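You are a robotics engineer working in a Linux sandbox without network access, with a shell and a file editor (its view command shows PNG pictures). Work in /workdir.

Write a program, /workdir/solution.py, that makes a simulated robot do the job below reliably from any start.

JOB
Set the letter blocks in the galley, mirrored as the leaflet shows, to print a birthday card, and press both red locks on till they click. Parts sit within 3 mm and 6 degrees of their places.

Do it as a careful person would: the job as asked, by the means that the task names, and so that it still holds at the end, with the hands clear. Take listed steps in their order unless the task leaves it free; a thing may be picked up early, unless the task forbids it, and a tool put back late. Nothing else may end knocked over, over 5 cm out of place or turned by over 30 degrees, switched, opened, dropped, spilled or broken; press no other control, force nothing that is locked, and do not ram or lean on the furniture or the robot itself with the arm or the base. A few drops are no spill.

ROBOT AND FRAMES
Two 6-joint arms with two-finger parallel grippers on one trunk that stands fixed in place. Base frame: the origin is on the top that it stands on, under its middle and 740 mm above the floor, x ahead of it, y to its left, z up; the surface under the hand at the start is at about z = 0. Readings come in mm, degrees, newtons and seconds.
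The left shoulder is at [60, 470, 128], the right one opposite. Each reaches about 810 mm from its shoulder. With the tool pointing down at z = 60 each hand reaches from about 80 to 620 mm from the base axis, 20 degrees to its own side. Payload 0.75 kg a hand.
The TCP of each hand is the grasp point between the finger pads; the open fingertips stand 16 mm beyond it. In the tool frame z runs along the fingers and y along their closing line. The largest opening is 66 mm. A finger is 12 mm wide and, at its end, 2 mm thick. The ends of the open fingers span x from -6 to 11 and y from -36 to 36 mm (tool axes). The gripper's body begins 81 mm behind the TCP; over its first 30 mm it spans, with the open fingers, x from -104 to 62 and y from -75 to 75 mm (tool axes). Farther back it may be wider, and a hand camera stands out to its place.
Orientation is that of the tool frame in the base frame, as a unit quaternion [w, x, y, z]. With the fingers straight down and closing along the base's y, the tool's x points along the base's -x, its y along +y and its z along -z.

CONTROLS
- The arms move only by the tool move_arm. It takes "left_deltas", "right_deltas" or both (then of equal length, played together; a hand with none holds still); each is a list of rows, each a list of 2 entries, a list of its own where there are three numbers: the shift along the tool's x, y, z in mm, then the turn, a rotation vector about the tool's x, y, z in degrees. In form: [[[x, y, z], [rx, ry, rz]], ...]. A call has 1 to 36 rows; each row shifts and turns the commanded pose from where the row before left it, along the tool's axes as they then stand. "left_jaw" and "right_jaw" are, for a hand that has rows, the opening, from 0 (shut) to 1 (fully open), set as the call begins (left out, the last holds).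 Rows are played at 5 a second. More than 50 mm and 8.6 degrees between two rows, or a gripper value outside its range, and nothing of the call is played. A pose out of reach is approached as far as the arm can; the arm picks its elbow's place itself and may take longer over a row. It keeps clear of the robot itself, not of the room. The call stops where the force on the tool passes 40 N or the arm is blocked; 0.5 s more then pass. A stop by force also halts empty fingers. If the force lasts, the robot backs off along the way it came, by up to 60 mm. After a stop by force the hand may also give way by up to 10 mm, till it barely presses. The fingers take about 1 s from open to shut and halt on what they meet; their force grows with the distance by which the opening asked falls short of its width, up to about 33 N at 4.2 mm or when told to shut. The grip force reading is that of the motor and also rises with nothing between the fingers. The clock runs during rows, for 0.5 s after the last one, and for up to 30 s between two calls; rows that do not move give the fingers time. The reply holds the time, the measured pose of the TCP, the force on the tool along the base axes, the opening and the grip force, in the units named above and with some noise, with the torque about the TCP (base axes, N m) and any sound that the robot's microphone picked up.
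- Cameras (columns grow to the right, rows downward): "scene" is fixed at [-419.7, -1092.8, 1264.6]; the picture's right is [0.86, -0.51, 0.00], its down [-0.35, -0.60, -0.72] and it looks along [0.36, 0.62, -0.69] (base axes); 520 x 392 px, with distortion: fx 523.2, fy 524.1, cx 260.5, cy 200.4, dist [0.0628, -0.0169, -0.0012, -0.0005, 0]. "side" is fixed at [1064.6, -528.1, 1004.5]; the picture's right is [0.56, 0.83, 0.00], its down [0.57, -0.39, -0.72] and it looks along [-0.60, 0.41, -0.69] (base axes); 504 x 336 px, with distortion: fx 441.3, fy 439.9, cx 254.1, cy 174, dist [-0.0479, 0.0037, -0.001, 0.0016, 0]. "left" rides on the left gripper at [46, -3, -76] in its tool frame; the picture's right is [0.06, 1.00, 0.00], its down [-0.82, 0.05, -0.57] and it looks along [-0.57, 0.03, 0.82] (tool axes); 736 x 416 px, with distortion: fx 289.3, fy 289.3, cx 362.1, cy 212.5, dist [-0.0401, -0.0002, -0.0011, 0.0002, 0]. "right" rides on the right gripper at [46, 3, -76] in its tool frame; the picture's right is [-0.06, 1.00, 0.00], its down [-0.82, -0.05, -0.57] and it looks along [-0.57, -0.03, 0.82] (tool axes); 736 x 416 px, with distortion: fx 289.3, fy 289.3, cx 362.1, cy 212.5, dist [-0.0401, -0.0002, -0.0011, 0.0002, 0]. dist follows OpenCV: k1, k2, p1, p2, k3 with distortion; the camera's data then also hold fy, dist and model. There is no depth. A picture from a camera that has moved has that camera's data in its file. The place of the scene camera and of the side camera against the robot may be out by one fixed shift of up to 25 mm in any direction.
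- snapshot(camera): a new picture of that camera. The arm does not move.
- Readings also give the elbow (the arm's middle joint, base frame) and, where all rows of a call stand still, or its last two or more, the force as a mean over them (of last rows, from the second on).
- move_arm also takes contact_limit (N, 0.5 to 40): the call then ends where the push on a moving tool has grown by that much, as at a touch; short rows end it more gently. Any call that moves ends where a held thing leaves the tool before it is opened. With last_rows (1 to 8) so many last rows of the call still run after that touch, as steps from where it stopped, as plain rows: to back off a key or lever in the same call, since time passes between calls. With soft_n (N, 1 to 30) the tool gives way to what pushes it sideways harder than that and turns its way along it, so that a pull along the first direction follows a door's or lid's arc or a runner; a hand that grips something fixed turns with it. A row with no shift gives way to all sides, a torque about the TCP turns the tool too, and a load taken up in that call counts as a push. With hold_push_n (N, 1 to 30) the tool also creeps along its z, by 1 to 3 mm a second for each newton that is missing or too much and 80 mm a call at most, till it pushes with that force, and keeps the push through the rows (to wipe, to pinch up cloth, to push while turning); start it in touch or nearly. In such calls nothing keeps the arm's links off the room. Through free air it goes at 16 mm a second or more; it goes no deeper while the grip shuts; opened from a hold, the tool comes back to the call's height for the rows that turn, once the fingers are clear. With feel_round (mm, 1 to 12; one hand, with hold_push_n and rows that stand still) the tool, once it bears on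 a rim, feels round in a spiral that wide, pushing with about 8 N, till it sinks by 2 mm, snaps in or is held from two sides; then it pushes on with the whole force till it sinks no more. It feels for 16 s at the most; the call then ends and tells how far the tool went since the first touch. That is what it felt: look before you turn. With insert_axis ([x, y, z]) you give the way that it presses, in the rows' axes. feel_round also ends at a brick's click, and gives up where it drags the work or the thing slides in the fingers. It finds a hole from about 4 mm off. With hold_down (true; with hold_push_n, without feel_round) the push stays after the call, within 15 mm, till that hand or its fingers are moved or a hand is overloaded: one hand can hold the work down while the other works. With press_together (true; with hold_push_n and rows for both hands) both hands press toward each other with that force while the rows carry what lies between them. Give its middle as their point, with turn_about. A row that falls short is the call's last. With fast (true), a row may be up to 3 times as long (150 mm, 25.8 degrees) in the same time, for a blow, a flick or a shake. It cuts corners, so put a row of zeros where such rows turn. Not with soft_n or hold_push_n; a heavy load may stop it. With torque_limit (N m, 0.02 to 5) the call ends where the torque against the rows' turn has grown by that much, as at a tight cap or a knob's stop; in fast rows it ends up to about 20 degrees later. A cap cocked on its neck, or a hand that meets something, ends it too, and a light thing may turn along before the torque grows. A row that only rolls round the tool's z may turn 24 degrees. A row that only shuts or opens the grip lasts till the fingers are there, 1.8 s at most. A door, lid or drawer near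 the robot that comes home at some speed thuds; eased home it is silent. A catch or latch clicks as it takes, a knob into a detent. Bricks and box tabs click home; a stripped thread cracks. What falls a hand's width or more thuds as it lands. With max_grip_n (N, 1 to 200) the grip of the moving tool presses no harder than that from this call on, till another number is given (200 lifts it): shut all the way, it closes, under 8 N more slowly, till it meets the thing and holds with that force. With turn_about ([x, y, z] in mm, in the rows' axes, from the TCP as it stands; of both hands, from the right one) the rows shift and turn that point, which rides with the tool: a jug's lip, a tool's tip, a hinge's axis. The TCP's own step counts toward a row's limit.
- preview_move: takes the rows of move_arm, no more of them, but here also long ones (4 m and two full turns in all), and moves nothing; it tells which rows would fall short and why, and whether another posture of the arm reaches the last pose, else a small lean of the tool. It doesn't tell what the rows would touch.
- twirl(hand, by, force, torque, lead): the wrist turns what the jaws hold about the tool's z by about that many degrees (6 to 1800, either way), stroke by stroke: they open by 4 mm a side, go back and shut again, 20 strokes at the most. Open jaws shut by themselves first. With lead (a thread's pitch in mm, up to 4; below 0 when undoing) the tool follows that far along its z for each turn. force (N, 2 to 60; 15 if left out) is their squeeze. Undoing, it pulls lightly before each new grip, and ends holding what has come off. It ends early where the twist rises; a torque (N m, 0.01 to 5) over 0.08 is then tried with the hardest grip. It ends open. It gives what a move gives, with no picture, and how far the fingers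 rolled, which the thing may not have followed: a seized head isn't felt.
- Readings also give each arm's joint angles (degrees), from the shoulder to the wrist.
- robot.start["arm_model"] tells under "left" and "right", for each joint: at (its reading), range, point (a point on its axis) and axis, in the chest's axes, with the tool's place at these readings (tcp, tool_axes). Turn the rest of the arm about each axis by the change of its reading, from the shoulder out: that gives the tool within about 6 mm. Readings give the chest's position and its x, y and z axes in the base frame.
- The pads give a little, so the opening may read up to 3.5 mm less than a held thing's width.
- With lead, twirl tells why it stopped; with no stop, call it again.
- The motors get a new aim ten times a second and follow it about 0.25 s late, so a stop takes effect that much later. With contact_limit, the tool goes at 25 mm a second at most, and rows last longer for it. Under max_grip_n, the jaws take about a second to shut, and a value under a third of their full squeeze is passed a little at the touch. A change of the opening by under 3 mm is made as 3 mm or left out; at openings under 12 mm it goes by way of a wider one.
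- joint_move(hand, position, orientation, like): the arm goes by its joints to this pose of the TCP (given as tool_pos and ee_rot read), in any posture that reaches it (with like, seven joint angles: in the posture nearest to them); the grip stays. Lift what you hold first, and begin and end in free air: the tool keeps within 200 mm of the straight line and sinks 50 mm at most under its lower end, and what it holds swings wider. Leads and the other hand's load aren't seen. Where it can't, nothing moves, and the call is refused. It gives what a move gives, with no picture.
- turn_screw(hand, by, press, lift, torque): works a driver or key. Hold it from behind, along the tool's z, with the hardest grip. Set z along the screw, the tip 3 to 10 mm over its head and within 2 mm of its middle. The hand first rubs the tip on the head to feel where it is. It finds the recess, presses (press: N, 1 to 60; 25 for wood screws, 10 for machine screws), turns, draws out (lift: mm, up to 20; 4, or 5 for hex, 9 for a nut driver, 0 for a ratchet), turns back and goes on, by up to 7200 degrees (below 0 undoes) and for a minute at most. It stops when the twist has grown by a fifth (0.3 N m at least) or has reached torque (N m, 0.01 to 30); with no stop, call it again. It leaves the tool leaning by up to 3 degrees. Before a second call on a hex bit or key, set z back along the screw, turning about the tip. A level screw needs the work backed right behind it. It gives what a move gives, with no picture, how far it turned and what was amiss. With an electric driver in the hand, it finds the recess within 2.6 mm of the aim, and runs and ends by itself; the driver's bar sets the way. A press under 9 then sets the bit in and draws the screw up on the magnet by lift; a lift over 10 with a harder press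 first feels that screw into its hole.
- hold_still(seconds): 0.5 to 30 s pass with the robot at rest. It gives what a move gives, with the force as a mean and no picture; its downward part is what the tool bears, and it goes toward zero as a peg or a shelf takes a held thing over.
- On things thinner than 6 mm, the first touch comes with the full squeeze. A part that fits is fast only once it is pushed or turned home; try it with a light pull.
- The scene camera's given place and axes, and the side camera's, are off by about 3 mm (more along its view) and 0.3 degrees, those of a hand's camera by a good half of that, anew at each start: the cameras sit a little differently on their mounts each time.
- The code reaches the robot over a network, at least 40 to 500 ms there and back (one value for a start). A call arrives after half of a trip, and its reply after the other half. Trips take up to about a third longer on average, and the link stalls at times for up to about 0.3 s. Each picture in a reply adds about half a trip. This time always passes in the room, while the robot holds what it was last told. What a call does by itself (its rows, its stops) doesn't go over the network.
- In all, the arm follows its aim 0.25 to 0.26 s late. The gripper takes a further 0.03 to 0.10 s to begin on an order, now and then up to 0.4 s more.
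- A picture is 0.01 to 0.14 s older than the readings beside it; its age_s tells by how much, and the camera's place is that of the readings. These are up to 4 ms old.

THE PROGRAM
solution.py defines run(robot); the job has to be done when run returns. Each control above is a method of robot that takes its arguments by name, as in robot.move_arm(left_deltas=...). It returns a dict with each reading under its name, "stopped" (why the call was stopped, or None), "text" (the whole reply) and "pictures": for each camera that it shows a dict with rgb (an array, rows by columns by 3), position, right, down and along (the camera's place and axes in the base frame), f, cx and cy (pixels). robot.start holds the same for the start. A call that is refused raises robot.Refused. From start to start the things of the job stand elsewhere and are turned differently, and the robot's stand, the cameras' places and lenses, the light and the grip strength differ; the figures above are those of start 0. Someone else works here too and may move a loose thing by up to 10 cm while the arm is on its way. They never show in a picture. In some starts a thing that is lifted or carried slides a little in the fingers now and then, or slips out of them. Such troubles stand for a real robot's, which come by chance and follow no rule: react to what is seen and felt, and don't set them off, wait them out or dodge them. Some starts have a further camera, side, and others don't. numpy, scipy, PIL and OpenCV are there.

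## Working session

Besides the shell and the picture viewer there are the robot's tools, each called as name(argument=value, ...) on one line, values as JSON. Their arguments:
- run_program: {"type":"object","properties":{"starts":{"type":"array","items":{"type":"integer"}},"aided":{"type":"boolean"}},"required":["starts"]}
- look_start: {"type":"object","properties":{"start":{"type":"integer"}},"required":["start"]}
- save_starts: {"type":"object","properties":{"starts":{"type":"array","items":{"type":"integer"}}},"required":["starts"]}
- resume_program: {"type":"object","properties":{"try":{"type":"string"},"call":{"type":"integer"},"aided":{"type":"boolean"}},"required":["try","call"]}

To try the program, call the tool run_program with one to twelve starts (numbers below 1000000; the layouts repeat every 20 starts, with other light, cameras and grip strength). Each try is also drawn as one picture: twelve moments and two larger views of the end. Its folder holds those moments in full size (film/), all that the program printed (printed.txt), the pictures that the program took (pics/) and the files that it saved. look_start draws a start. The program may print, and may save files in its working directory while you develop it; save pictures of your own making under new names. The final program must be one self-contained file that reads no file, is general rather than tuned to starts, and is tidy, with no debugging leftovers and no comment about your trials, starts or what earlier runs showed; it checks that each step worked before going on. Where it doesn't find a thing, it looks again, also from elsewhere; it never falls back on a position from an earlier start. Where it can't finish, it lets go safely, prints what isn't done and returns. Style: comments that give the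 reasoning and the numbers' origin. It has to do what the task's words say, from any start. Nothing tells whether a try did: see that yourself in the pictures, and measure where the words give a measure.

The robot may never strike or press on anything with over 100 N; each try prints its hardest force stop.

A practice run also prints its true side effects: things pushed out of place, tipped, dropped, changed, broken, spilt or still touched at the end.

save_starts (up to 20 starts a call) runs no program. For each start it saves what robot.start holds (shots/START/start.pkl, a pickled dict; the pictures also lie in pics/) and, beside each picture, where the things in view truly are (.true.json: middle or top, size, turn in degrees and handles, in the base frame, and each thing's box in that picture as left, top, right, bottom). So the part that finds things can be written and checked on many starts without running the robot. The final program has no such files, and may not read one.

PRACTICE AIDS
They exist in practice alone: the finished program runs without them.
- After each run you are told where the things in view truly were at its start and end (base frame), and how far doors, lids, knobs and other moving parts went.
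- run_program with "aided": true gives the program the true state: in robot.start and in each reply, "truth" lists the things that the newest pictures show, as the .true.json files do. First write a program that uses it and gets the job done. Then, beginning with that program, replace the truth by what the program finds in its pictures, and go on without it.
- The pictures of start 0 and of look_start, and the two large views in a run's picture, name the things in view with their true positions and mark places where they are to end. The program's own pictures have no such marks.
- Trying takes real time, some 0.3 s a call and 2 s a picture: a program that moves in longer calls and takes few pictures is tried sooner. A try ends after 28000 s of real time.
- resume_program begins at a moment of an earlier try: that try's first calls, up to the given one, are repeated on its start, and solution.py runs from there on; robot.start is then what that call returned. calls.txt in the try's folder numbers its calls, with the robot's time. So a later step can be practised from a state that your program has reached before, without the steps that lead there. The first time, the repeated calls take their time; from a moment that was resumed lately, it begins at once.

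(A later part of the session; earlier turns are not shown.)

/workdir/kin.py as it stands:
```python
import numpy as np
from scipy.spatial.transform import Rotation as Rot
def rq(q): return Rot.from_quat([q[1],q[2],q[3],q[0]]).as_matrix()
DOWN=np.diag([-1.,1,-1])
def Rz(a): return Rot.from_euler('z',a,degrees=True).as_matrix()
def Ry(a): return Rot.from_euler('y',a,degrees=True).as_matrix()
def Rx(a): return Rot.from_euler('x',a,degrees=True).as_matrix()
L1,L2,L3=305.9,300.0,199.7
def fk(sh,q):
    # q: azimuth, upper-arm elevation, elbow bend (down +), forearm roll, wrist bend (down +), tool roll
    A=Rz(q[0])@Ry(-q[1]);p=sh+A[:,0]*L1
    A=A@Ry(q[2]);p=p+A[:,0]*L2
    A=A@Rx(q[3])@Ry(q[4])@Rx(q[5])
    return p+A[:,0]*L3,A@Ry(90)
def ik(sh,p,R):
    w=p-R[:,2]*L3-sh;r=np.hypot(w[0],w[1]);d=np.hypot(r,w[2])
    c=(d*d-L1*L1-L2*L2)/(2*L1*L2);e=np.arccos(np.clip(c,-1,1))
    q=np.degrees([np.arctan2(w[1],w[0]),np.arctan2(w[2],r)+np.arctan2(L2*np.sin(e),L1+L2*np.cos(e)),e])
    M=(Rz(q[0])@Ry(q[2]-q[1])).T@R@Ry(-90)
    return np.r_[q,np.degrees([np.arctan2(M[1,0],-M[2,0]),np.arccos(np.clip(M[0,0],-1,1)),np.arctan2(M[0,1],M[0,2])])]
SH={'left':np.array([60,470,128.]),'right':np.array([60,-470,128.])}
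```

run_program(starts=[0,21,42,7,69,13], aided=true)

```text
start 0: the program ran to its end; ended at 243 s after 220 calls; force stops 0; side effects: none; picture: runs/005_start0/film.png
truly, at the start (base frame, mm): type galley middle [269.0, -50.0, 10.0], turned 154.0 degrees; letter h block middle [257.0, 177.0, 17.0], turned 24.0 degrees; letter a block middle [329.0, 327.0, 17.0], turned 25.0 degrees; letter p block middle [386.0, -256.0, 17.0], turned 109.0 degrees; letter p block middle [290.0, -224.0, 17.0], turned -146.0 degrees; letter y block middle [298.0, 247.0, 17.0], turned 8.0 degrees; letter b block middle [298.0, -309.0, 17.0], turned 178.0 degrees; letter i block middle [397.0, -350.0, 17.0], turned 94.0 degrees; letter r block middle [457.0, 365.0, 12.0], turned 100.0 degrees; letter t block middle [254.0, 355.0, 17.0], turned -114.0 degrees; letter h block middle [289.0, -404.0, 17.0], turned 108.0 degrees; letter d block middle [346.0, -386.0, 17.0], turned 107.0 degrees; letter a block middle [328.0, 160.0, 17.0], turned 150.0 degrees; letter y block middle [394.0, 265.0, 17.0], turned -132.0 degrees; line lock middle [455.0, 114.0, 13.0], turned 52.0 degrees; line lock middle [243.0, -343.0, 18.0], turned 150.0 degrees
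truly, at the end (base frame, mm): type galley middle [269.0, -50.0, 10.0], turned 154.0 degrees; letter h block middle [257.0, 177.0, 17.0], turned 24.0 degrees; letter a block middle [329.0, 327.0, 17.0], turned 25.0 degrees; letter p block middle [386.0, -256.0, 17.0], turned 109.0 degrees; letter p block middle [290.0, -224.0, 17.0], turned -146.0 degrees; letter y block middle [298.0, 247.0, 17.0], turned 8.0 degrees; letter b block middle [298.0, -309.0, 17.0], turned 178.0 degrees; letter i block middle [397.0, -350.0, 17.0], turned 94.0 degrees; letter r block middle [457.0, 365.0, 12.0], turned 100.0 degrees; letter t block middle [254.0, 355.0, 17.0], turned -114.0 degrees; letter h block middle [289.0, -404.0, 17.0], turned 108.0 degrees; letter d block middle [346.0, -386.0, 17.0], turned 107.0 degrees; letter a block middle [328.0, 160.0, 17.0], turned 150.0 degrees; letter y block middle [394.0, 265.0, 17.0], turned -132.0 degrees; line lock middle [455.0, 114.0, 13.0], turned 52.0 degrees; line lock middle [243.0, -343.0, 18.0], turned 150.0 degrees

start 21: the program ran to its end; ended at 331 s after 220 calls; force stops 0; side effects: none; picture: runs/005_start21/film.png
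truly, at the start (base frame, mm): type galley middle [333.0, -78.0, 10.0], turned -172.0 degrees; letter h block middle [304.0, 157.0, 17.0], turned 97.0 degrees; letter a block middle [354.0, 304.0, 17.0], turned -23.0 degrees; letter p block middle [268.0, -427.0, 17.0], turned 178.0 degrees; letter p block middle [263.0, -296.0, 17.0], turned -4.0 degrees; letter y block middle [354.0, 208.0, 17.0], turned 4.0 degrees; letter b block middle [378.0, -246.0, 17.0], turned 101.0 degrees; letter i block middle [398.0, -344.0, 17.0], turned 13.0 degrees; letter r block middle [243.0, 92.0, 17.0], turned 92.0 degrees; letter t block middle [285.0, 314.0, 17.0], turned 94.0 degrees; letter h block middle [408.0, -502.0, 12.0], turned -96.0 degrees; letter d block middle [196.0, -424.0, 12.0], turned 104.0 degrees; letter a block middle [269.0, 221.0, 17.0], turned -146.0 degrees; letter y block middle [383.0, 92.0, 17.0], turned -4.0 degrees; line lock middle [459.0, 192.0, 13.0], turned -24.0 degrees; line lock middle [311.0, -378.0, 18.0], turned 132.0 degrees
truly, at the end (base frame, mm): type galley middle [333.0, -78.0, 10.0], turned -172.0 degrees; letter h block middle [304.0, 157.0, 17.0], turned 97.0 degrees; letter a block middle [354.0, 304.0, 17.0], turned -23.0 degrees; letter p block middle [268.0, -427.0, 17.0], turned 178.0 degrees; letter p block middle [263.0, -296.0, 17.0], turned -4.0 degrees; letter y block middle [354.0, 208.0, 17.0], turned 4.0 degrees; letter b block middle [378.0, -246.0, 17.0], turned 101.0 degrees; letter i block middle [398.0, -344.0, 17.0], turned 13.0 degrees; letter r block middle [243.0, 92.0, 17.0], turned 92.0 degrees; letter t block middle [254.0, 262.0, 17.0], turned 90.0 degrees; letter h block middle [408.0, -502.0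, 12.0], turned -96.0 degrees; letter d block middle [196.0, -424.0, 12.0], turned 104.0 degrees; letter a block middle [269.0, 221.0, 17.0], turned -146.0 degrees; letter y block middle [383.0, 92.0, 17.0], turned -4.0 degrees; line lock middle [459.0, 192.0, 13.0], turned -24.0 degrees; line lock middle [311.0, -378.0, 18.0], turned 132.0 degrees

start 42: the program ran to its end; ended at 243 s after 219 calls; force stops 0; side effects: none; picture: runs/005_start42/film.png
truly, at the start (base frame, mm): type galley middle [203.0, 14.0, 10.0], turned -17.0 degrees; letter h block middle [171.0, 171.0, 17.0], turned -59.0 degrees; letter a block middle [275.0, 369.0, 17.0], turned -146.0 degrees; letter p block middle [328.0, -200.0, 17.0], turned 37.0 degrees; letter p block middle [231.0, -193.0, 17.0], turned 44.0 degrees; letter y block middle [271.0, 216.0, 17.0], turned 151.0 degrees; letter b block middle [333.0, -323.0, 17.0], turned -39.0 degrees; letter i block middle [347.0, -372.0, 17.0], turned -105.0 degrees; letter r block middle [326.0, 187.0, 17.0], turned 177.0 degrees; letter t block middle [221.0, 331.0, 17.0], turned -11.0 degrees; letter h block middle [408.0, -283.0, 12.0], turned 156.0 degrees; letter d block middle [191.0, -367.0, 17.0], turned -73.0 degrees; letter a block middle [345.0, 435.0, 12.0], turned 11.0 degrees; letter y block middle [298.0, 274.0, 17.0], turned 1.0 degrees; line lock middle [195.0, 274.0, 18.0], turned 175.0 degrees; line lock middle [189.0, -292.0, 18.0], turned -122.0 degrees
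truly, at the end (base frame, mm): type galley middle [203.0, 14.0, 10.0], turned -17.0 degrees; letter h block middle [171.0, 171.0, 17.0], turned -59.0 degrees; letter a block middle [275.0, 369.0, 17.0], turned -146.0 degrees; letter p block middle [328.0, -200.0, 17.0], turned 37.0 degrees; letter p block middle [231.0, -193.0, 17.0], turned 44.0 degrees; letter y block middle [271.0, 216.0, 17.0], turned 151.0 degrees; letter b block middle [333.0, -323.0, 17.0], turned -39.0 degrees; letter i block middle [347.0, -372.0, 17.0], turned -105.0 degrees; letter r block middle [326.0, 187.0, 17.0], turned 177.0 degrees; letter t block middle [221.0, 331.0, 17.0], turned -11.0 degrees; letter h block middle [408.0, -283.0, 12.0], turned 156.0 degrees; letter d block middle [191.0, -367.0, 17.0], turned -73.0 degrees; letter a block middle [345.0, 435.0, 12.0], turned 11.0 degrees; letter y block middle [298.0, 274.0, 17.0], turned 1.0 degrees; line lock middle [195.0, 274.0, 18.0], turned 175.0 degrees; line lock middle [189.0, -292.0, 18.0], turned -122.0 degrees

start 7: the program ran to its end; ended at 337 s after 219 calls; force stops 0; side effects: none; picture: runs/005_start7/film.png
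truly, at the start (base frame, mm): type galley middle [298.0, -17.0, 10.0], turned -34.0 degrees; letter h block middle [457.0, 195.0, 12.0], turned 48.0 degrees; letter a block middle [252.0, 252.0, 17.0], turned 123.0 degrees; letter p block middle [408.0, -351.0, 17.0], turned 89.0 degrees; letter p block middle [324.0, -216.0, 17.0], turned 84.0 degrees; letter y block middle [274.0, 172.0, 17.0], turned 9.0 degrees; letter b block middle [385.0, -198.0, 17.0], turned 23.0 degrees; letter i block middle [348.0, -257.0, 17.0], turned 95.0 degrees; letter r block middle [323.0, 294.0, 17.0], turned -179.0 degrees; letter t block middle [246.0, 320.0, 17.0], turned 157.0 degrees; letter h block middle [288.0, -396.0, 17.0], turned -166.0 degrees; letter d block middle [350.0, -362.0, 17.0], turned -31.0 degrees; letter a block middle [401.0, 202.0, 17.0], turned 157.0 degrees; letter y block middle [340.0, 186.0, 17.0], turned 66.0 degrees; line lock middle [324.0, 361.0, 18.0], turned 10.0 degrees; line lock middle [293.0, -289.0, 18.0], turned 178.0 degrees
truly, at the end (base frame, mm): type galley middle [298.0, -17.0, 10.0], turned -34.0 degrees; letter h block middle [457.0, 195.0, 12.0], turned 48.0 degrees; letter a block middle [252.0, 252.0, 17.0], turned 123.0 degrees; letter p block middle [408.0, -351.0, 17.0], turned 89.0 degrees; letter p block middle [324.0, -216.0, 17.0], turned 84.0 degrees; letter y block middle [274.0, 172.0, 17.0], turned 9.0 degrees; letter b block middle [385.0, -198.0, 17.0], turned 23.0 degrees; letter i block middle [348.0, -257.0, 17.0], turned 95.0 degrees; letter r block middle [323.0, 294.0, 17.0], turned -179.0 degrees; letter t block middle [246.0, 320.0, 17.0], turned 157.0 degrees; letter h block middle [288.0,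 -396.0, 17.0], turned -166.0 degrees; letter d block middle [350.0, -362.0, 17.0], turned -31.0 degrees; letter a block middle [401.0, 202.0, 17.0], turned 157.0 degrees; letter y block middle [340.0, 186.0, 17.0], turned 66.0 degrees; line lock middle [324.0, 361.0, 18.0], turned 10.0 degrees; line lock middle [293.0, -289.0, 18.0], turned 178.0 degrees

start 69: the program ran to its end; ended at 310 s after 220 calls; force stops 0; side effects: none; picture: runs/005_start69/film.png
truly, at the start (base frame, mm): type galley middle [278.0, 15.0, 10.0], turned -4.0 degrees; letter h block middle [194.0, 298.0, 17.0], turned 37.0 degrees; letter a block middle [279.0, 177.0, 17.0], turned 61.0 degrees; letter p block middle [240.0, -315.0, 17.0], turned 175.0 degrees; letter p block middle [253.0, -202.0, 17.0], turned -103.0 degrees; letter y block middle [275.0, 250.0, 17.0], turned -94.0 degrees; letter b block middle [397.0, -457.0, 12.0], turned -173.0 degrees; letter i block middle [342.0, -412.0, 17.0], turned -128.0 degrees; letter r block middle [292.0, 309.0, 17.0], turned 3.0 degrees; letter t block middle [364.0, 263.0, 17.0], turned -160.0 degrees; letter h block middle [242.0, -262.0, 17.0], turned 51.0 degrees; letter d block middle [342.0, -365.0, 17.0], turned 2.0 degrees; letter a block middle [409.0, 206.0, 12.0], turned -5.0 degrees; letter y block middle [187.0, 146.0, 17.0], turned 19.0 degrees; line lock middle [272.0, 355.0, 18.0], turned -14.0 degrees; line lock middle [232.0, -458.0, 13.0], turned -135.0 degrees
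truly, at the end (base frame, mm): type galley middle [278.0, 15.0, 10.0], turned -4.0 degrees; letter h block middle [194.0, 298.0, 17.0], turned 37.0 degrees; letter a block middle [279.0, 177.0, 17.0], turned 61.0 degrees; letter p block middle [240.0, -315.0, 17.0], turned 175.0 degrees; letter p block middle [253.0, -202.0, 17.0], turned -103.0 degrees; letter y block middle [275.0, 250.0, 17.0], turned -94.0 degrees; letter b block middle [397.0, -457.0, 12.0], turned -173.0 degrees; letter i block middle [342.0, -412.0, 17.0], turned -128.0 degrees; letter r block middle [292.0, 309.0, 17.0], turned 3.0 degrees; letter t block middle [364.0, 263.0, 17.0], turned -160.0 degrees; letter h block middle [242.0, -262.0, 17.0], turned 51.0 degrees; letter d block middle [342.0, -365.0, 17.0], turned 2.0 degrees; letter a block middle [409.0, 206.0, 12.0], turned -5.0 degrees; letter y block middle [187.0, 146.0, 17.0], turned 19.0 degrees; line lock middle [272.0, 355.0, 18.0], turned -14.0 degrees; line lock middle [232.0, -458.0, 13.0], turned -135.0 degrees

start 13: the program ran to its end; ended at 262 s after 219 calls; force stops 0; side effects: none; picture: runs/005_start13/film.png
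truly, at the start (base frame, mm): type galley middle [284.0, 26.0, 10.0], turned -136.0 degrees; letter h block middle [388.0, 318.0, 17.0], turned -46.0 degrees; letter a block middle [335.0, 232.0, 17.0], turned 125.0 degrees; letter p block middle [385.0, -180.0, 17.0], turned -106.0 degrees; letter p block middle [288.0, -159.0, 17.0], turned -85.0 degrees; letter y block middle [340.0, 401.0, 17.0], turned 24.0 degrees; letter b block middle [326.0, -226.0, 17.0], turned 46.0 degrees; letter i block middle [365.0, -356.0, 17.0], turned 74.0 degrees; letter r block middle [258.0, 271.0, 17.0], turned -24.0 degrees; letter t block middle [398.0, 194.0, 17.0], turned -46.0 degrees; letter h block middle [234.0, -310.0, 17.0], turned 3.0 degrees; letter d block middle [265.0, -252.0, 17.0], turned 70.0 degrees; letter a block middle [251.0, 385.0, 17.0], turned -125.0 degrees; letter y block middle [266.0, 220.0, 17.0], turned 111.0 degrees; line lock middle [392.0, 247.0, 18.0], turned 87.0 degrees; line lock middle [459.0, -315.0, 13.0], turned 118.0 degrees
truly, at the end (base frame, mm): type galley middle [284.0, 26.0, 10.0], turned -136.0 degrees; letter h block middle [388.0, 318.0, 17.0], turned -46.0 degrees; letter a block middle [335.0, 232.0, 17.0], turned 125.0 degrees; letter p block middle [385.0, -180.0, 17.0], turned -106.0 degrees; letter p block middle [288.0, -159.0, 17.0], turned -85.0 degrees; letter y block middle [340.0, 401.0, 17.0], turned 24.0 degrees; letter b block middle [326.0, -226.0, 17.0], turned 46.0 degrees; letter i block middle [365.0, -356.0, 17.0], turned 74.0 degrees; letter r block middle [258.0, 271.0, 17.0], turned -24.0 degrees; letter t block middle [398.0, 194.0, 17.0], turned -46.0 degrees; letter h block middle [234.0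, -310.0, 17.0], turned 3.0 degrees; letter d block middle [265.0, -252.0, 17.0], turned 70.0 degrees; letter a block middle [251.0, 385.0, 17.0], turned -125.0 degrees; letter y block middle [266.0, 220.0, 17.0], turned 111.0 degrees; line lock middle [392.0, 247.0, 18.0], turned 87.0 degrees; line lock middle [459.0, -315.0, 13.0], turned 118.0 degrees
```

```bash
cd /workdir; ls runs; ls runs/005_start0; cat > data.py <<'E'
import pickle,glob,json,cv2,numpy as np
def load(run):
    log=pickle.load(open(f'runs/{run}/log.pkl','rb'))
    files=[f for f in sorted(glob.glob(f'runs/{run}/pics/*.png')) if '/000_' not in f]
    S=[e for e in log if e[0]=='snap'];assert len(S)==len(files),(len(S),len(files))
    out=[]
    for e,f in zip(S,files):
        c=dict(e[3]);c['file']=f
        out.append(dict(hand=e[1],tag=e[2],cam=c,read=e[4],truth=e[5],file=f,run=run))
    return log,out
def rgb(s): return cv2.imread(s['file'])[:,:,::-1].copy()
def sheet(ims,n,f):
    ims=list(ims);ims+=[ims[0]*0]*(-len(ims)%n)
    cv2.imwrite(f,np.vstack([np.hstack(ims[i:i+n]) for i in range(0,len(ims),n)]))
RUNS=['005_start0','005_start21','005_start42','005_start7','005_start69','005_start13']
E
python3 - <<'E'
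from data import *
ims=[]
for r in RUNS:
    log,S=load(r)
    N=[s for s in S if s['tag'].startswith('near')]
    for s in N[0:4]+N[8:12]:
        ims.append(cv2.resize(cv2.imread(s['file'])[30:190,280:450][::-1,::-1],None,fx=1.3,fy=1.3,interpolation=cv2.INTER_CUBIC))
sheet(ims,8,'v/a.png')
E
```

```text
002_start3
003_start0
004_start0
005_start0
005_start13
005_start21
005_start42
005_start69
005_start7
calls.txt
film
film.png
log.pkl
pics
printed.txt
solution.py
```

View /workdir/v/a.png

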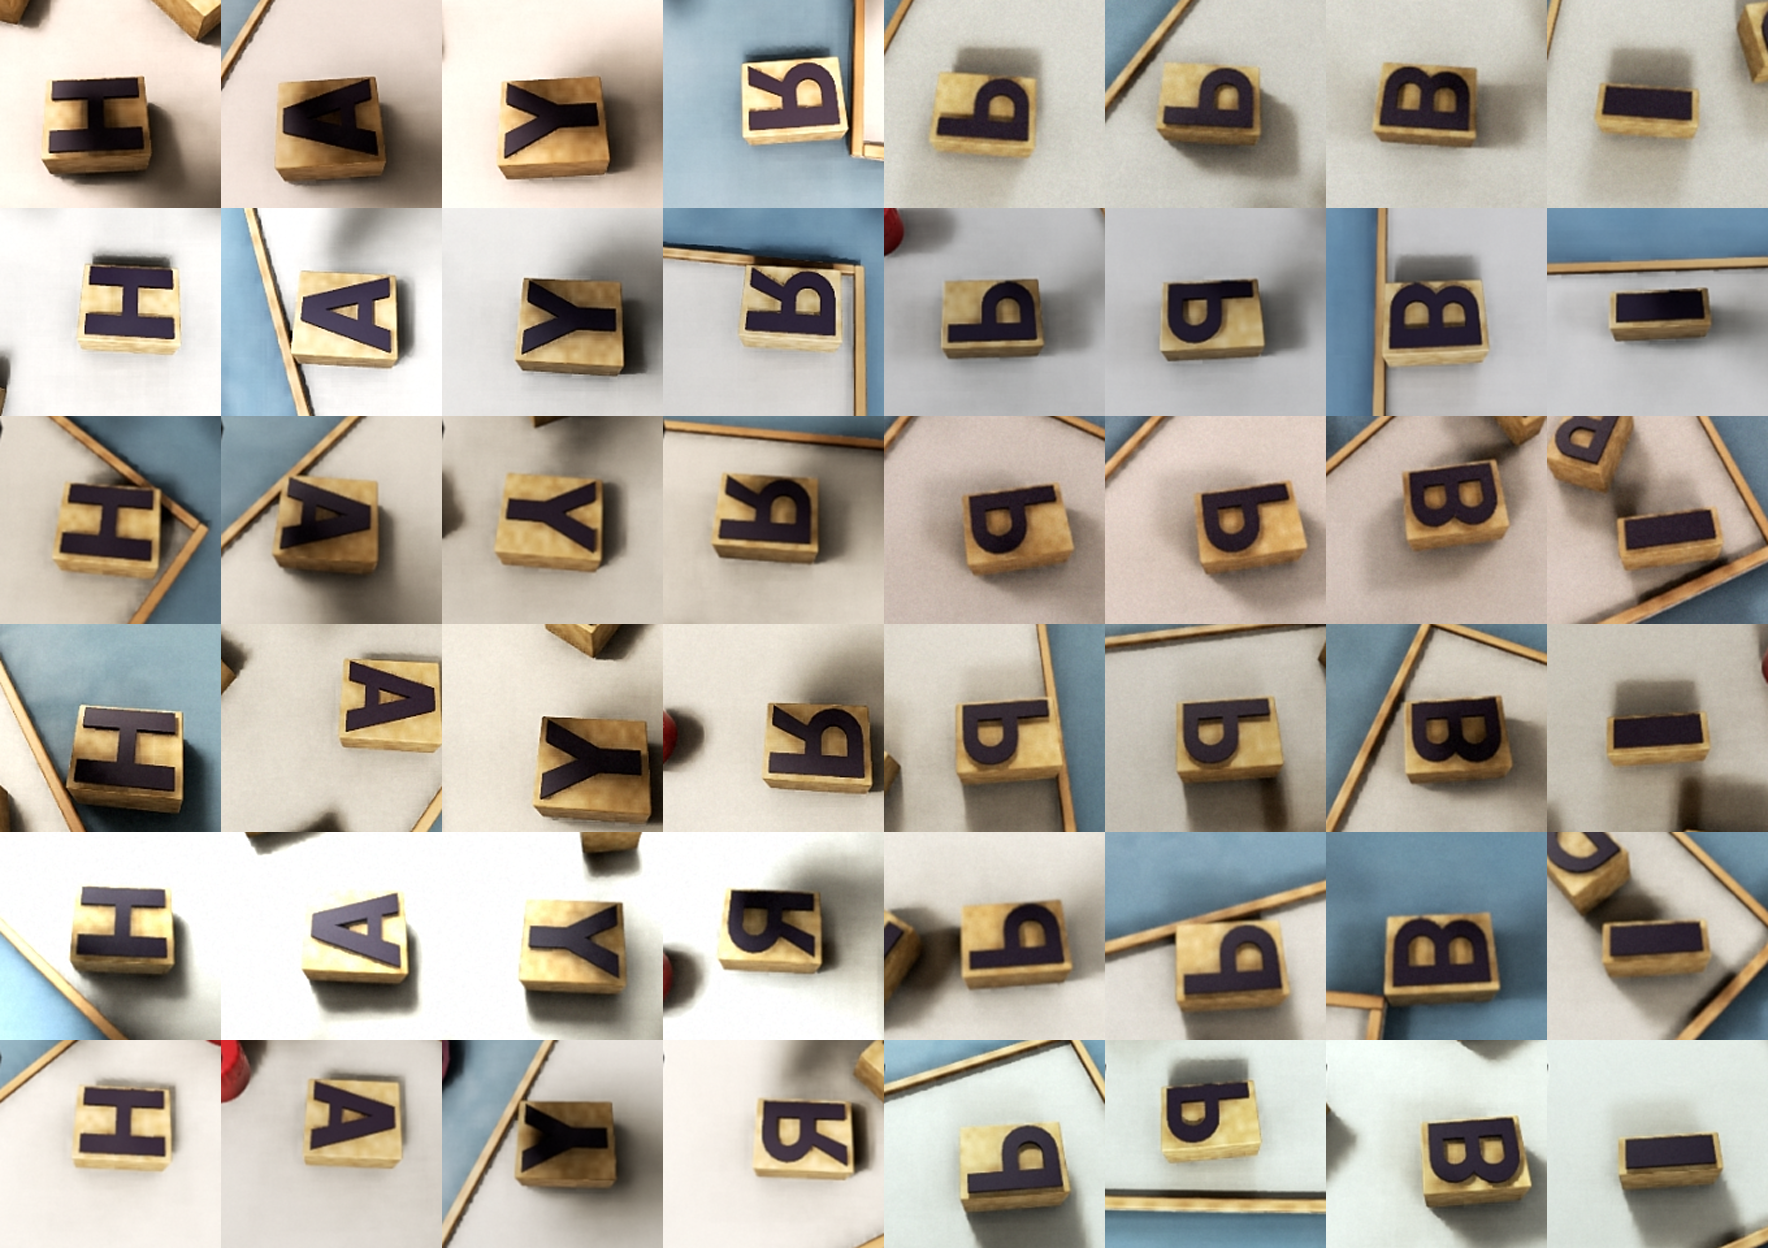

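```bash
cd /workdir; cat > cam.py <<'E'
import numpy as np,cv2
from scipy.spatial.transform import Rotation as Rot
from kin import *
class Cam:
    def __init__(s,c,rgb=None):
        s.c=c;s.R=Rot.from_matrix(np.array([c['right'],c['down'],c['along']]).T).as_matrix();s.p=np.array(c['position'],float);s.rgb=rgb
    def proj(s,X):
        c=s.c;Y=(X-s.p)@s.R;z=np.maximum(Y[...,2],1e-3);x,y=Y[...,0]/z,Y[...,1]/z;k1,k2,p1,p2,k3=c['dist'];r=np.minimum(x*x+y*y,4);g=1+k1*r+k2*r*r
        return np.stack([c['f']*(x*g+2*p1*x*y+p2*(r+2*x*x))+c['cx'],c['fy']*(y*g+p1*(r+2*y*y)+2*p2*x*y)+c['cy']],-1)
    def rect(s,R,t,xr,yr,z,res,img=None):
        x,y=np.meshgrid(np.arange(xr[0],xr[1],1/res),np.arange(yr[1],yr[0],-1/res))
        u=s.proj(np.stack([x,y,x*0+z],-1)@R.T+t).astype(np.float32)
        return cv2.remap(s.rgb if img is None else img,u[...,0],u[...,1],cv2.INTER_CUBIC)
E
python3 - <<'E'
from data import *;from cam import *
ims=[]
for r in RUNS:
    log,S=load(r)
    N=[s for s in S if s['tag']=='galley']
    for s in (N[0],N[3],N[22],N[25]):
        G=[t for t in s['truth'] if 'galley' in t['name']][0]
        ims.append(cv2.resize(cv2.imread(s['file'])[::-1,::-1],None,fx=.62,fy=.62,interpolation=cv2.INTER_AREA))
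sheet(ims,4,'v/a.png')
log,S=load('005_start13')
ims=[]
for s in [s for s in S if s['tag']=='galley'][:8]:
    G=[t for t in s['truth'] if 'galley' in t['name']][0]
    c=Cam(s['cam'],cv2.imread(s['file']));im=c.rect(Rz(G['yaw']),np.r_[G['centre'][:2],0],(-150,150),(-80,80),12,2.5)
    ims.append(im)
sheet(ims,2,'v/b.png')
E
```

```text
(no output)
```

View /workdir/v/a.png

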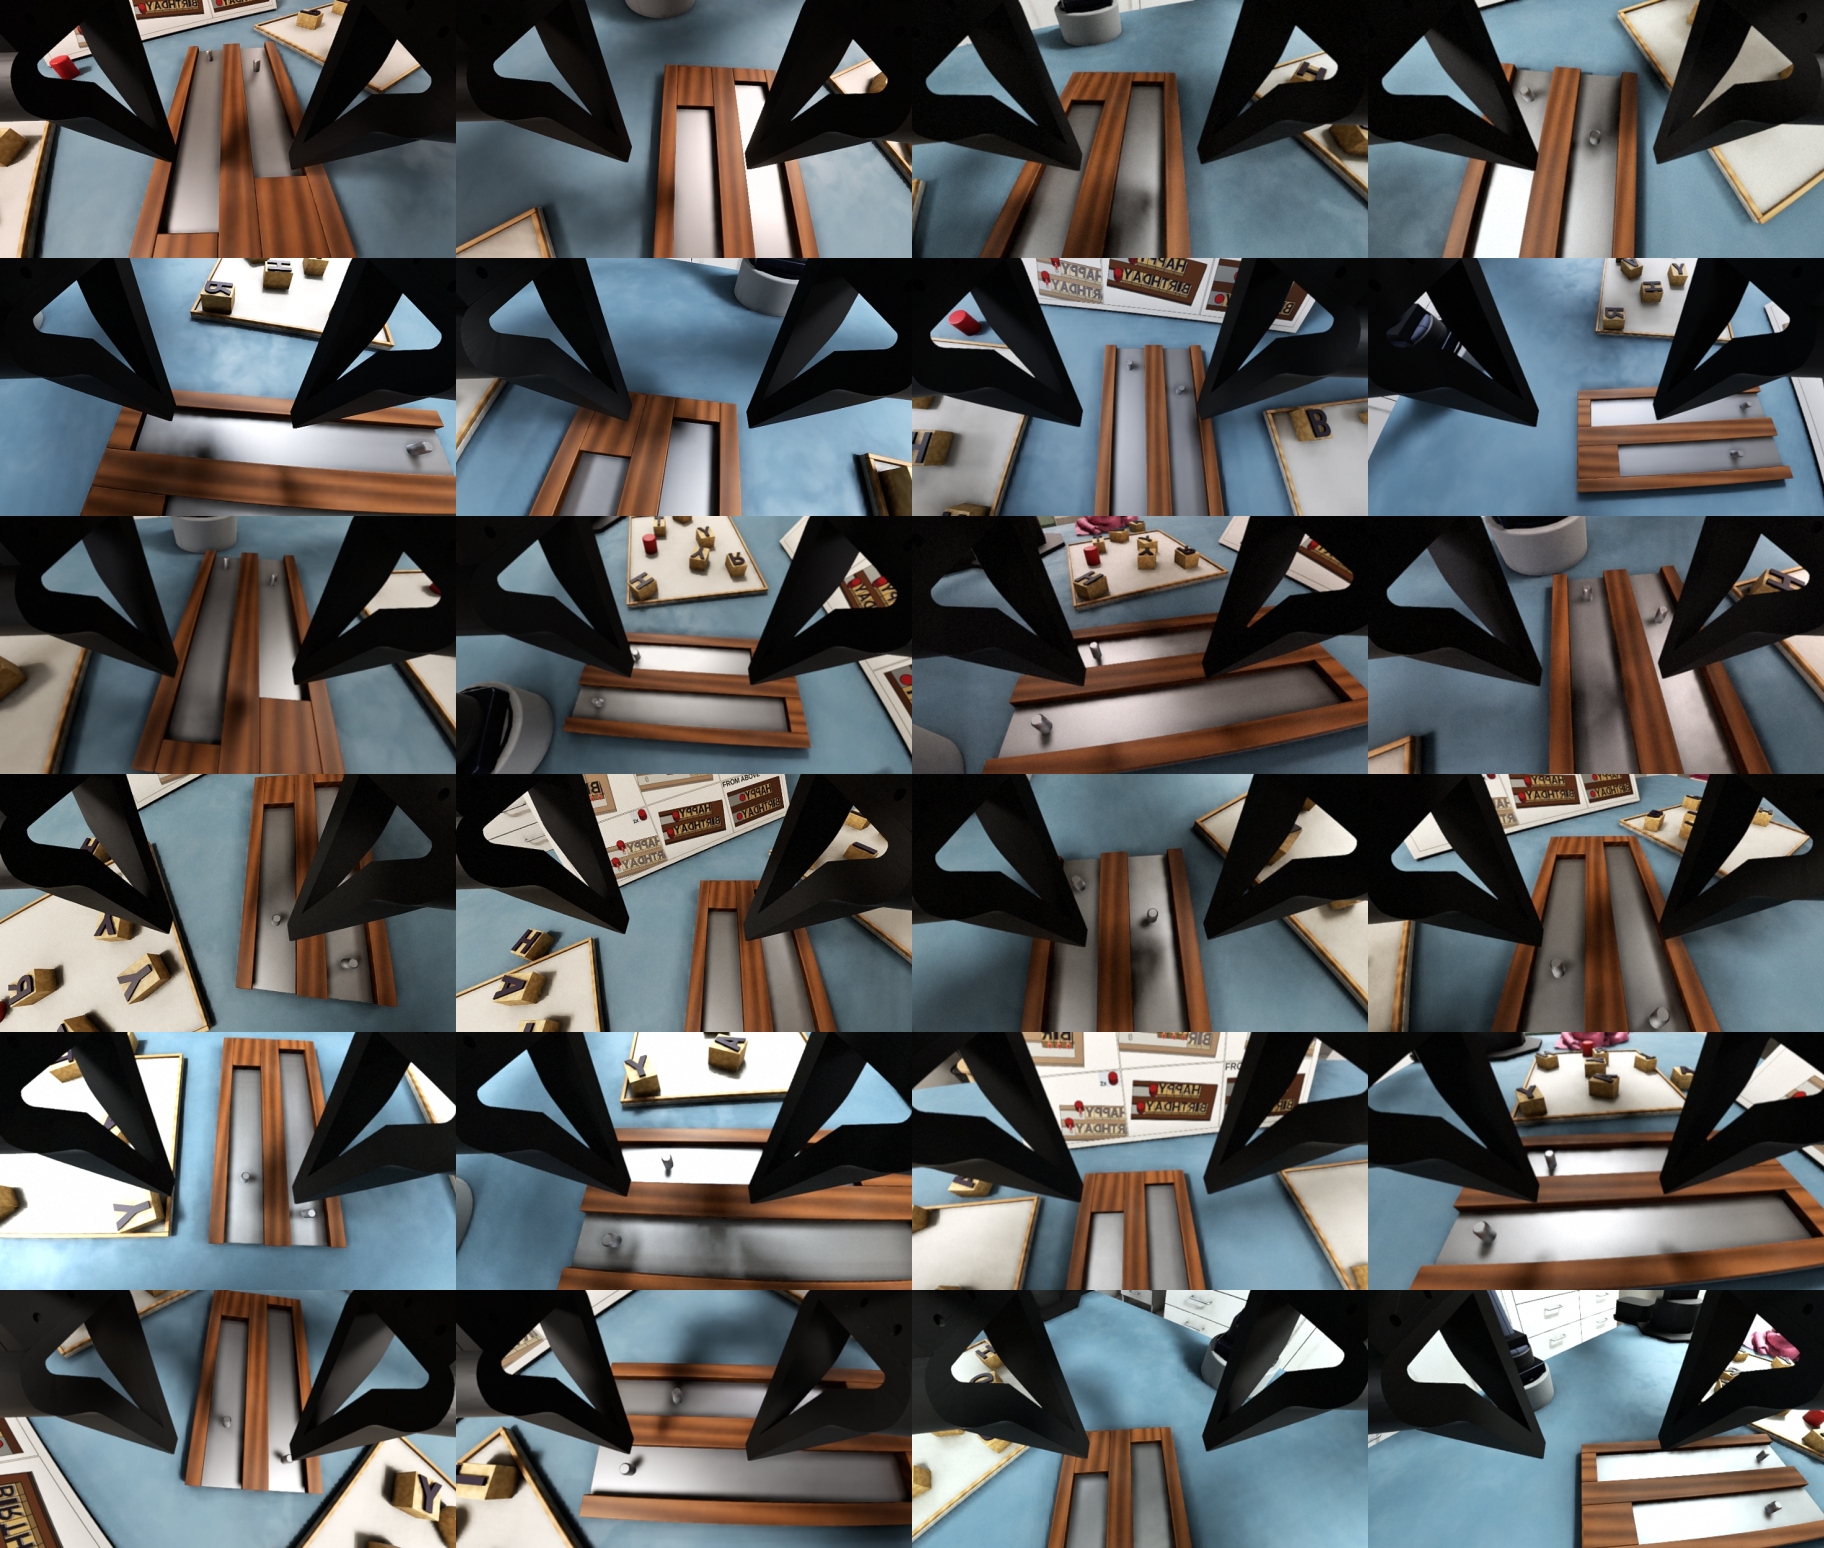

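View /workdir/v/b.png

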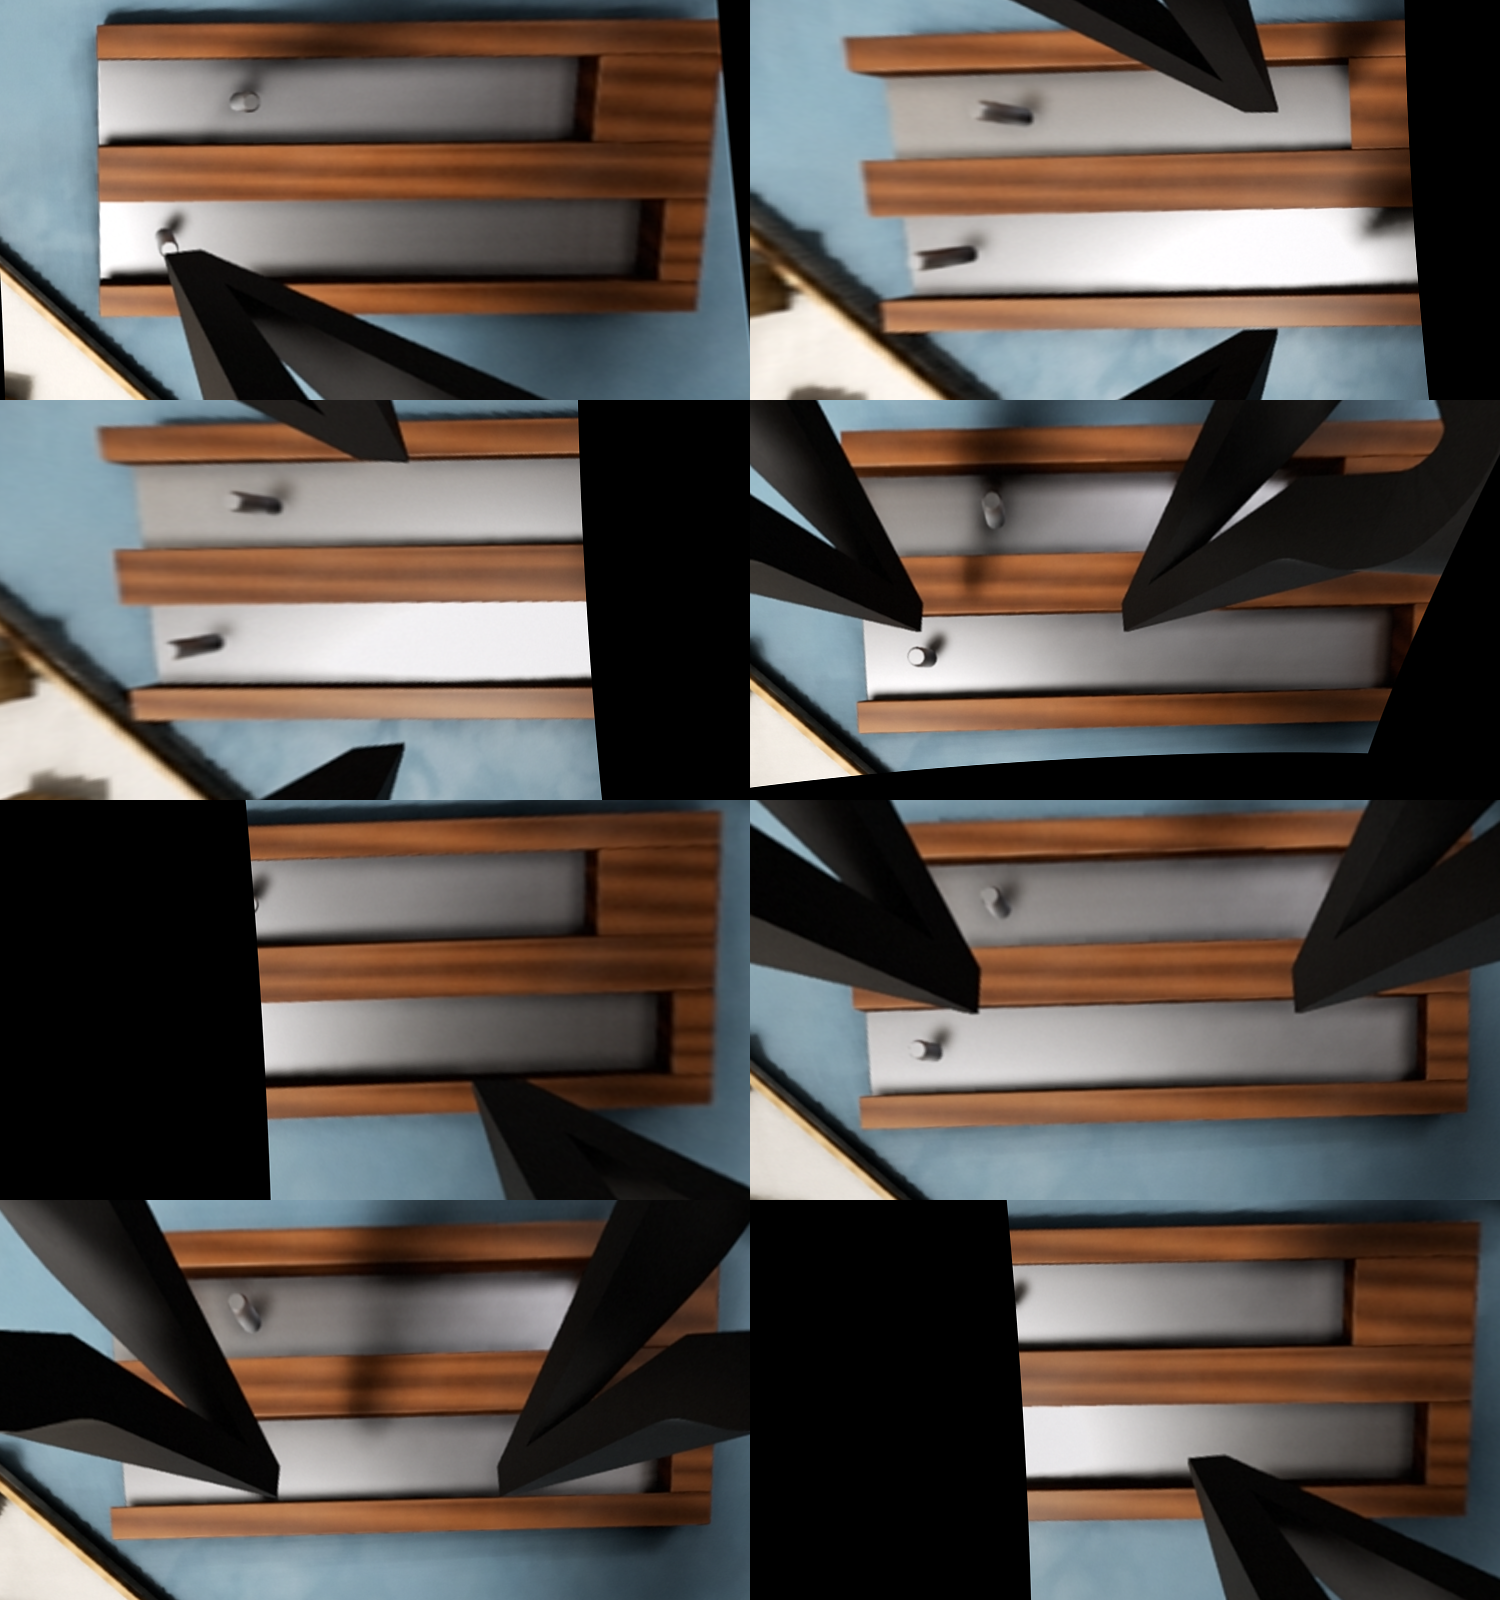

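```bash
cd /workdir; python3 - <<'E'
from data import *;from cam import *
import pickle
ims=[]
for i in range(0,8):
    s=pickle.load(open(f'shots/{i}/start.pkl','rb'))
    for h in('left','right'):
        c=Cam(s['pictures'][h]);R=rq(s[h+'_ee_rot']);p=np.array(s[h+'_tool_pos']);im=s['pictures'][h]['rgb'][:,:,::-1]
        for y,x0 in((-33,235),(33,435)):
            t=cv2.resize(im[125:185,x0:x0+50],None,fx=4,fy=4,interpolation=cv2.INTER_CUBIC)
            for x in(-6,6):
                u=c.proj(p+R@[x,y,16]);cv2.circle(t,(int((u[0]-x0+.5)*4),int((u[1]-125+.5)*4)),2,(0,0,255),-1)
            ims.append(t)
sheet(ims,8,'v/a.png')
from PIL import Image,ImageDraw
np.set_printoptions(linewidth=200,suppress=True,precision=2)
for r in RUNS[:3]:
  log,S=load(r)
  for h in('left','right'):
    D=[];prev=None
    for e in log:
        if e[0]in('move','jm') and e[1]==h:
            qc=ik(SH[h],e[2],e[3]);qm=ik(SH[h],np.array(e[4][h+'_tool_pos']),rq(e[4][h+'_ee_rot']))
            if prev is not None:D.append(np.r_[qc-qm,qm-prev])
            prev=qm
    D=np.array(D);print(r,h)
    for j in range(6):
        up=D[D[:,6+j]>2,j];dn=D[D[:,6+j]<-2,j];u2=D[(D[:,6+j]>.12)&(D[:,6+j]<1.5),j];d2=D[(D[:,6+j]<-.12)&(D[:,6+j]>-1.5),j]
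        print('  j',j,' '.join('%s %5.2f±%.2f(%d)'%(n,a.mean(),a.std(),len(a)) for n,a in(('UP',up),('up',u2),('dn',d2),('DN',dn)) if len(a)))
E
```

```text
005_start0 left
  j 0 UP  0.15±0.19(11) up  0.19±0.18(10) dn -0.37±0.18(11) DN -0.19±0.20(16)
  j 1 UP  1.41±0.33(18) up  1.52±0.31(7) dn  0.71±0.53(6) DN  0.40±0.31(18)
  j 2 UP -0.35±0.49(21) up -0.33±0.41(10) dn -1.42±0.22(6) DN -1.23±0.50(23)
  j 3 UP  0.28±0.07(4) up -0.17±0.04(3) dn  0.18±0.10(7) DN -0.07±0.03(5)
  j 4 UP  0.33±0.37(18) up  0.21±0.06(8) dn  0.02±0.29(17) DN  0.10±0.26(17)
  j 5 UP  0.17±0.17(13) up  0.17±0.22(13) dn -0.49±0.20(10) DN -0.34±0.19(13)
005_start0 right
  j 0 UP  0.25±0.18(17) up  0.31±0.12(7) dn -0.18±0.15(10) DN -0.15±0.20(11)
  j 1 UP  1.22±0.38(17) up  1.61±0.51(5) dn  0.58±0.27(2) DN  0.23±0.27(20)
  j 2 UP -0.10±0.28(21) up -0.48±0.46(6) dn -0.85±0.58(6) DN -1.19±0.39(21)
  j 3 UP  0.31±0.12(5) dn -0.05±0.11(4) DN -0.26±0.15(6)
  j 4 UP  0.19±0.22(15) up  0.12±0.13(7) dn -0.02±0.30(11) DN  0.02±0.25(17)
  j 5 UP  0.35±0.21(16) up  0.41±0.28(6) dn -0.20±0.32(15) DN -0.37±0.18(14)
005_start21 left
  j 0 UP  0.17±0.16(10) up  0.16±0.12(15) dn -0.31±0.11(8) DN -0.21±0.14(15)
  j 1 UP  1.49±0.78(19) up  2.47±0.82(5) dn  1.50±0.63(11) DN  0.43±0.45(21)
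  j 2 UP  0.04±0.78(26) up  0.96±0.81(4) dn -0.42±0.68(13) DN -0.80±1.17(20)
  j 3 UP  0.12±0.08(3) up -0.04±0.17(7) dn  0.05±0.07(4) DN -0.17±0.10(5)
  j 4 UP  0.02±0.85(20) up -0.26±0.33(14) dn -0.28±0.26(6) DN -0.13±0.72(19)
  j 5 UP  0.31±0.23(12) up  0.30±0.35(15) dn -0.25±0.28(8) DN -0.32±0.21(14)
005_start21 right
  j 0 UP -0.16±0.45(13) up  0.04±0.25(11) dn -0.68±0.51(12) DN -0.38±0.34(12)
  j 1 UP  0.74±0.73(20) up  0.43±0.49(8) dn -1.18±0.74(7) DN  0.17±1.37(18)
  j 2 UP  1.65±2.21(20) up  3.39±0.08(5) dn  1.93±1.17(9) DN  2.22±3.06(21)
  j 3 UP  0.16±0.11(5) up -0.00±0.11(5) dn  0.12±0.09(4) DN -0.22±0.29(5)
  j 4 UP -3.12±2.83(19) up -4.05±1.67(13) dn -3.65±2.13(12) DN -3.16±2.73(15)
  j 5 UP -0.00±0.63(12) up -0.00±0.38(10) dn -0.84±0.48(9) DN -0.50±0.44(15)
005_start42 left
  j 0 UP  0.32±0.13(13) up  0.35±0.15(12) dn -0.34±0.25(8) DN -0.29±0.14(10)
  j 1 UP  1.01±0.48(17) up  1.76±0.60(7) dn  0.34±0.24(4) DN  0.22±0.26(23)
  j 2 UP -0.23±0.41(20) up -0.33±0.40(10) dn -1.05±0.19(5) DN -1.02±0.24(25)
  j 3 UP  0.03±0.10(6) up -0.12±0.07(4) dn  0.04±0.07(3) DN -0.27±0.07(6)
  j 4 UP  0.14±0.25(19) up  0.06±0.16(6) dn -0.07±0.09(13) DN -0.04±0.22(17)
  j 5 UP  0.28±0.17(15) up  0.20±0.18(9) dn -0.38±0.30(7) DN -0.37±0.10(12)
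005_start42 right
  j 0 UP  0.49±0.19(13) up  0.41±0.13(10) dn -0.26±0.22(7) DN -0.22±0.19(11)
  j 1 UP  1.12±0.59(18) up  1.58±0.45(8) dn  0.24±0.17(3) DN  0.23±0.22(18)
  j 2 UP -0.25±0.41(21) up -0.58±0.23(3) dn -1.26±0.29(6) DN -1.38±0.28(19)
  j 3 UP  0.12±0.18(6) up -0.03±0.13(5) dn  0.09±0.09(3) DN -0.21±0.12(6)
  j 4 UP  0.40±0.22(17) up  0.63±0.32(16) dn  0.34±0.19(8) DN -0.06±0.30(14)
  j 5 UP  0.50±0.30(14) up  0.29±0.12(9) dn -0.09±0.27(5) DN -0.37±0.22(13)
```

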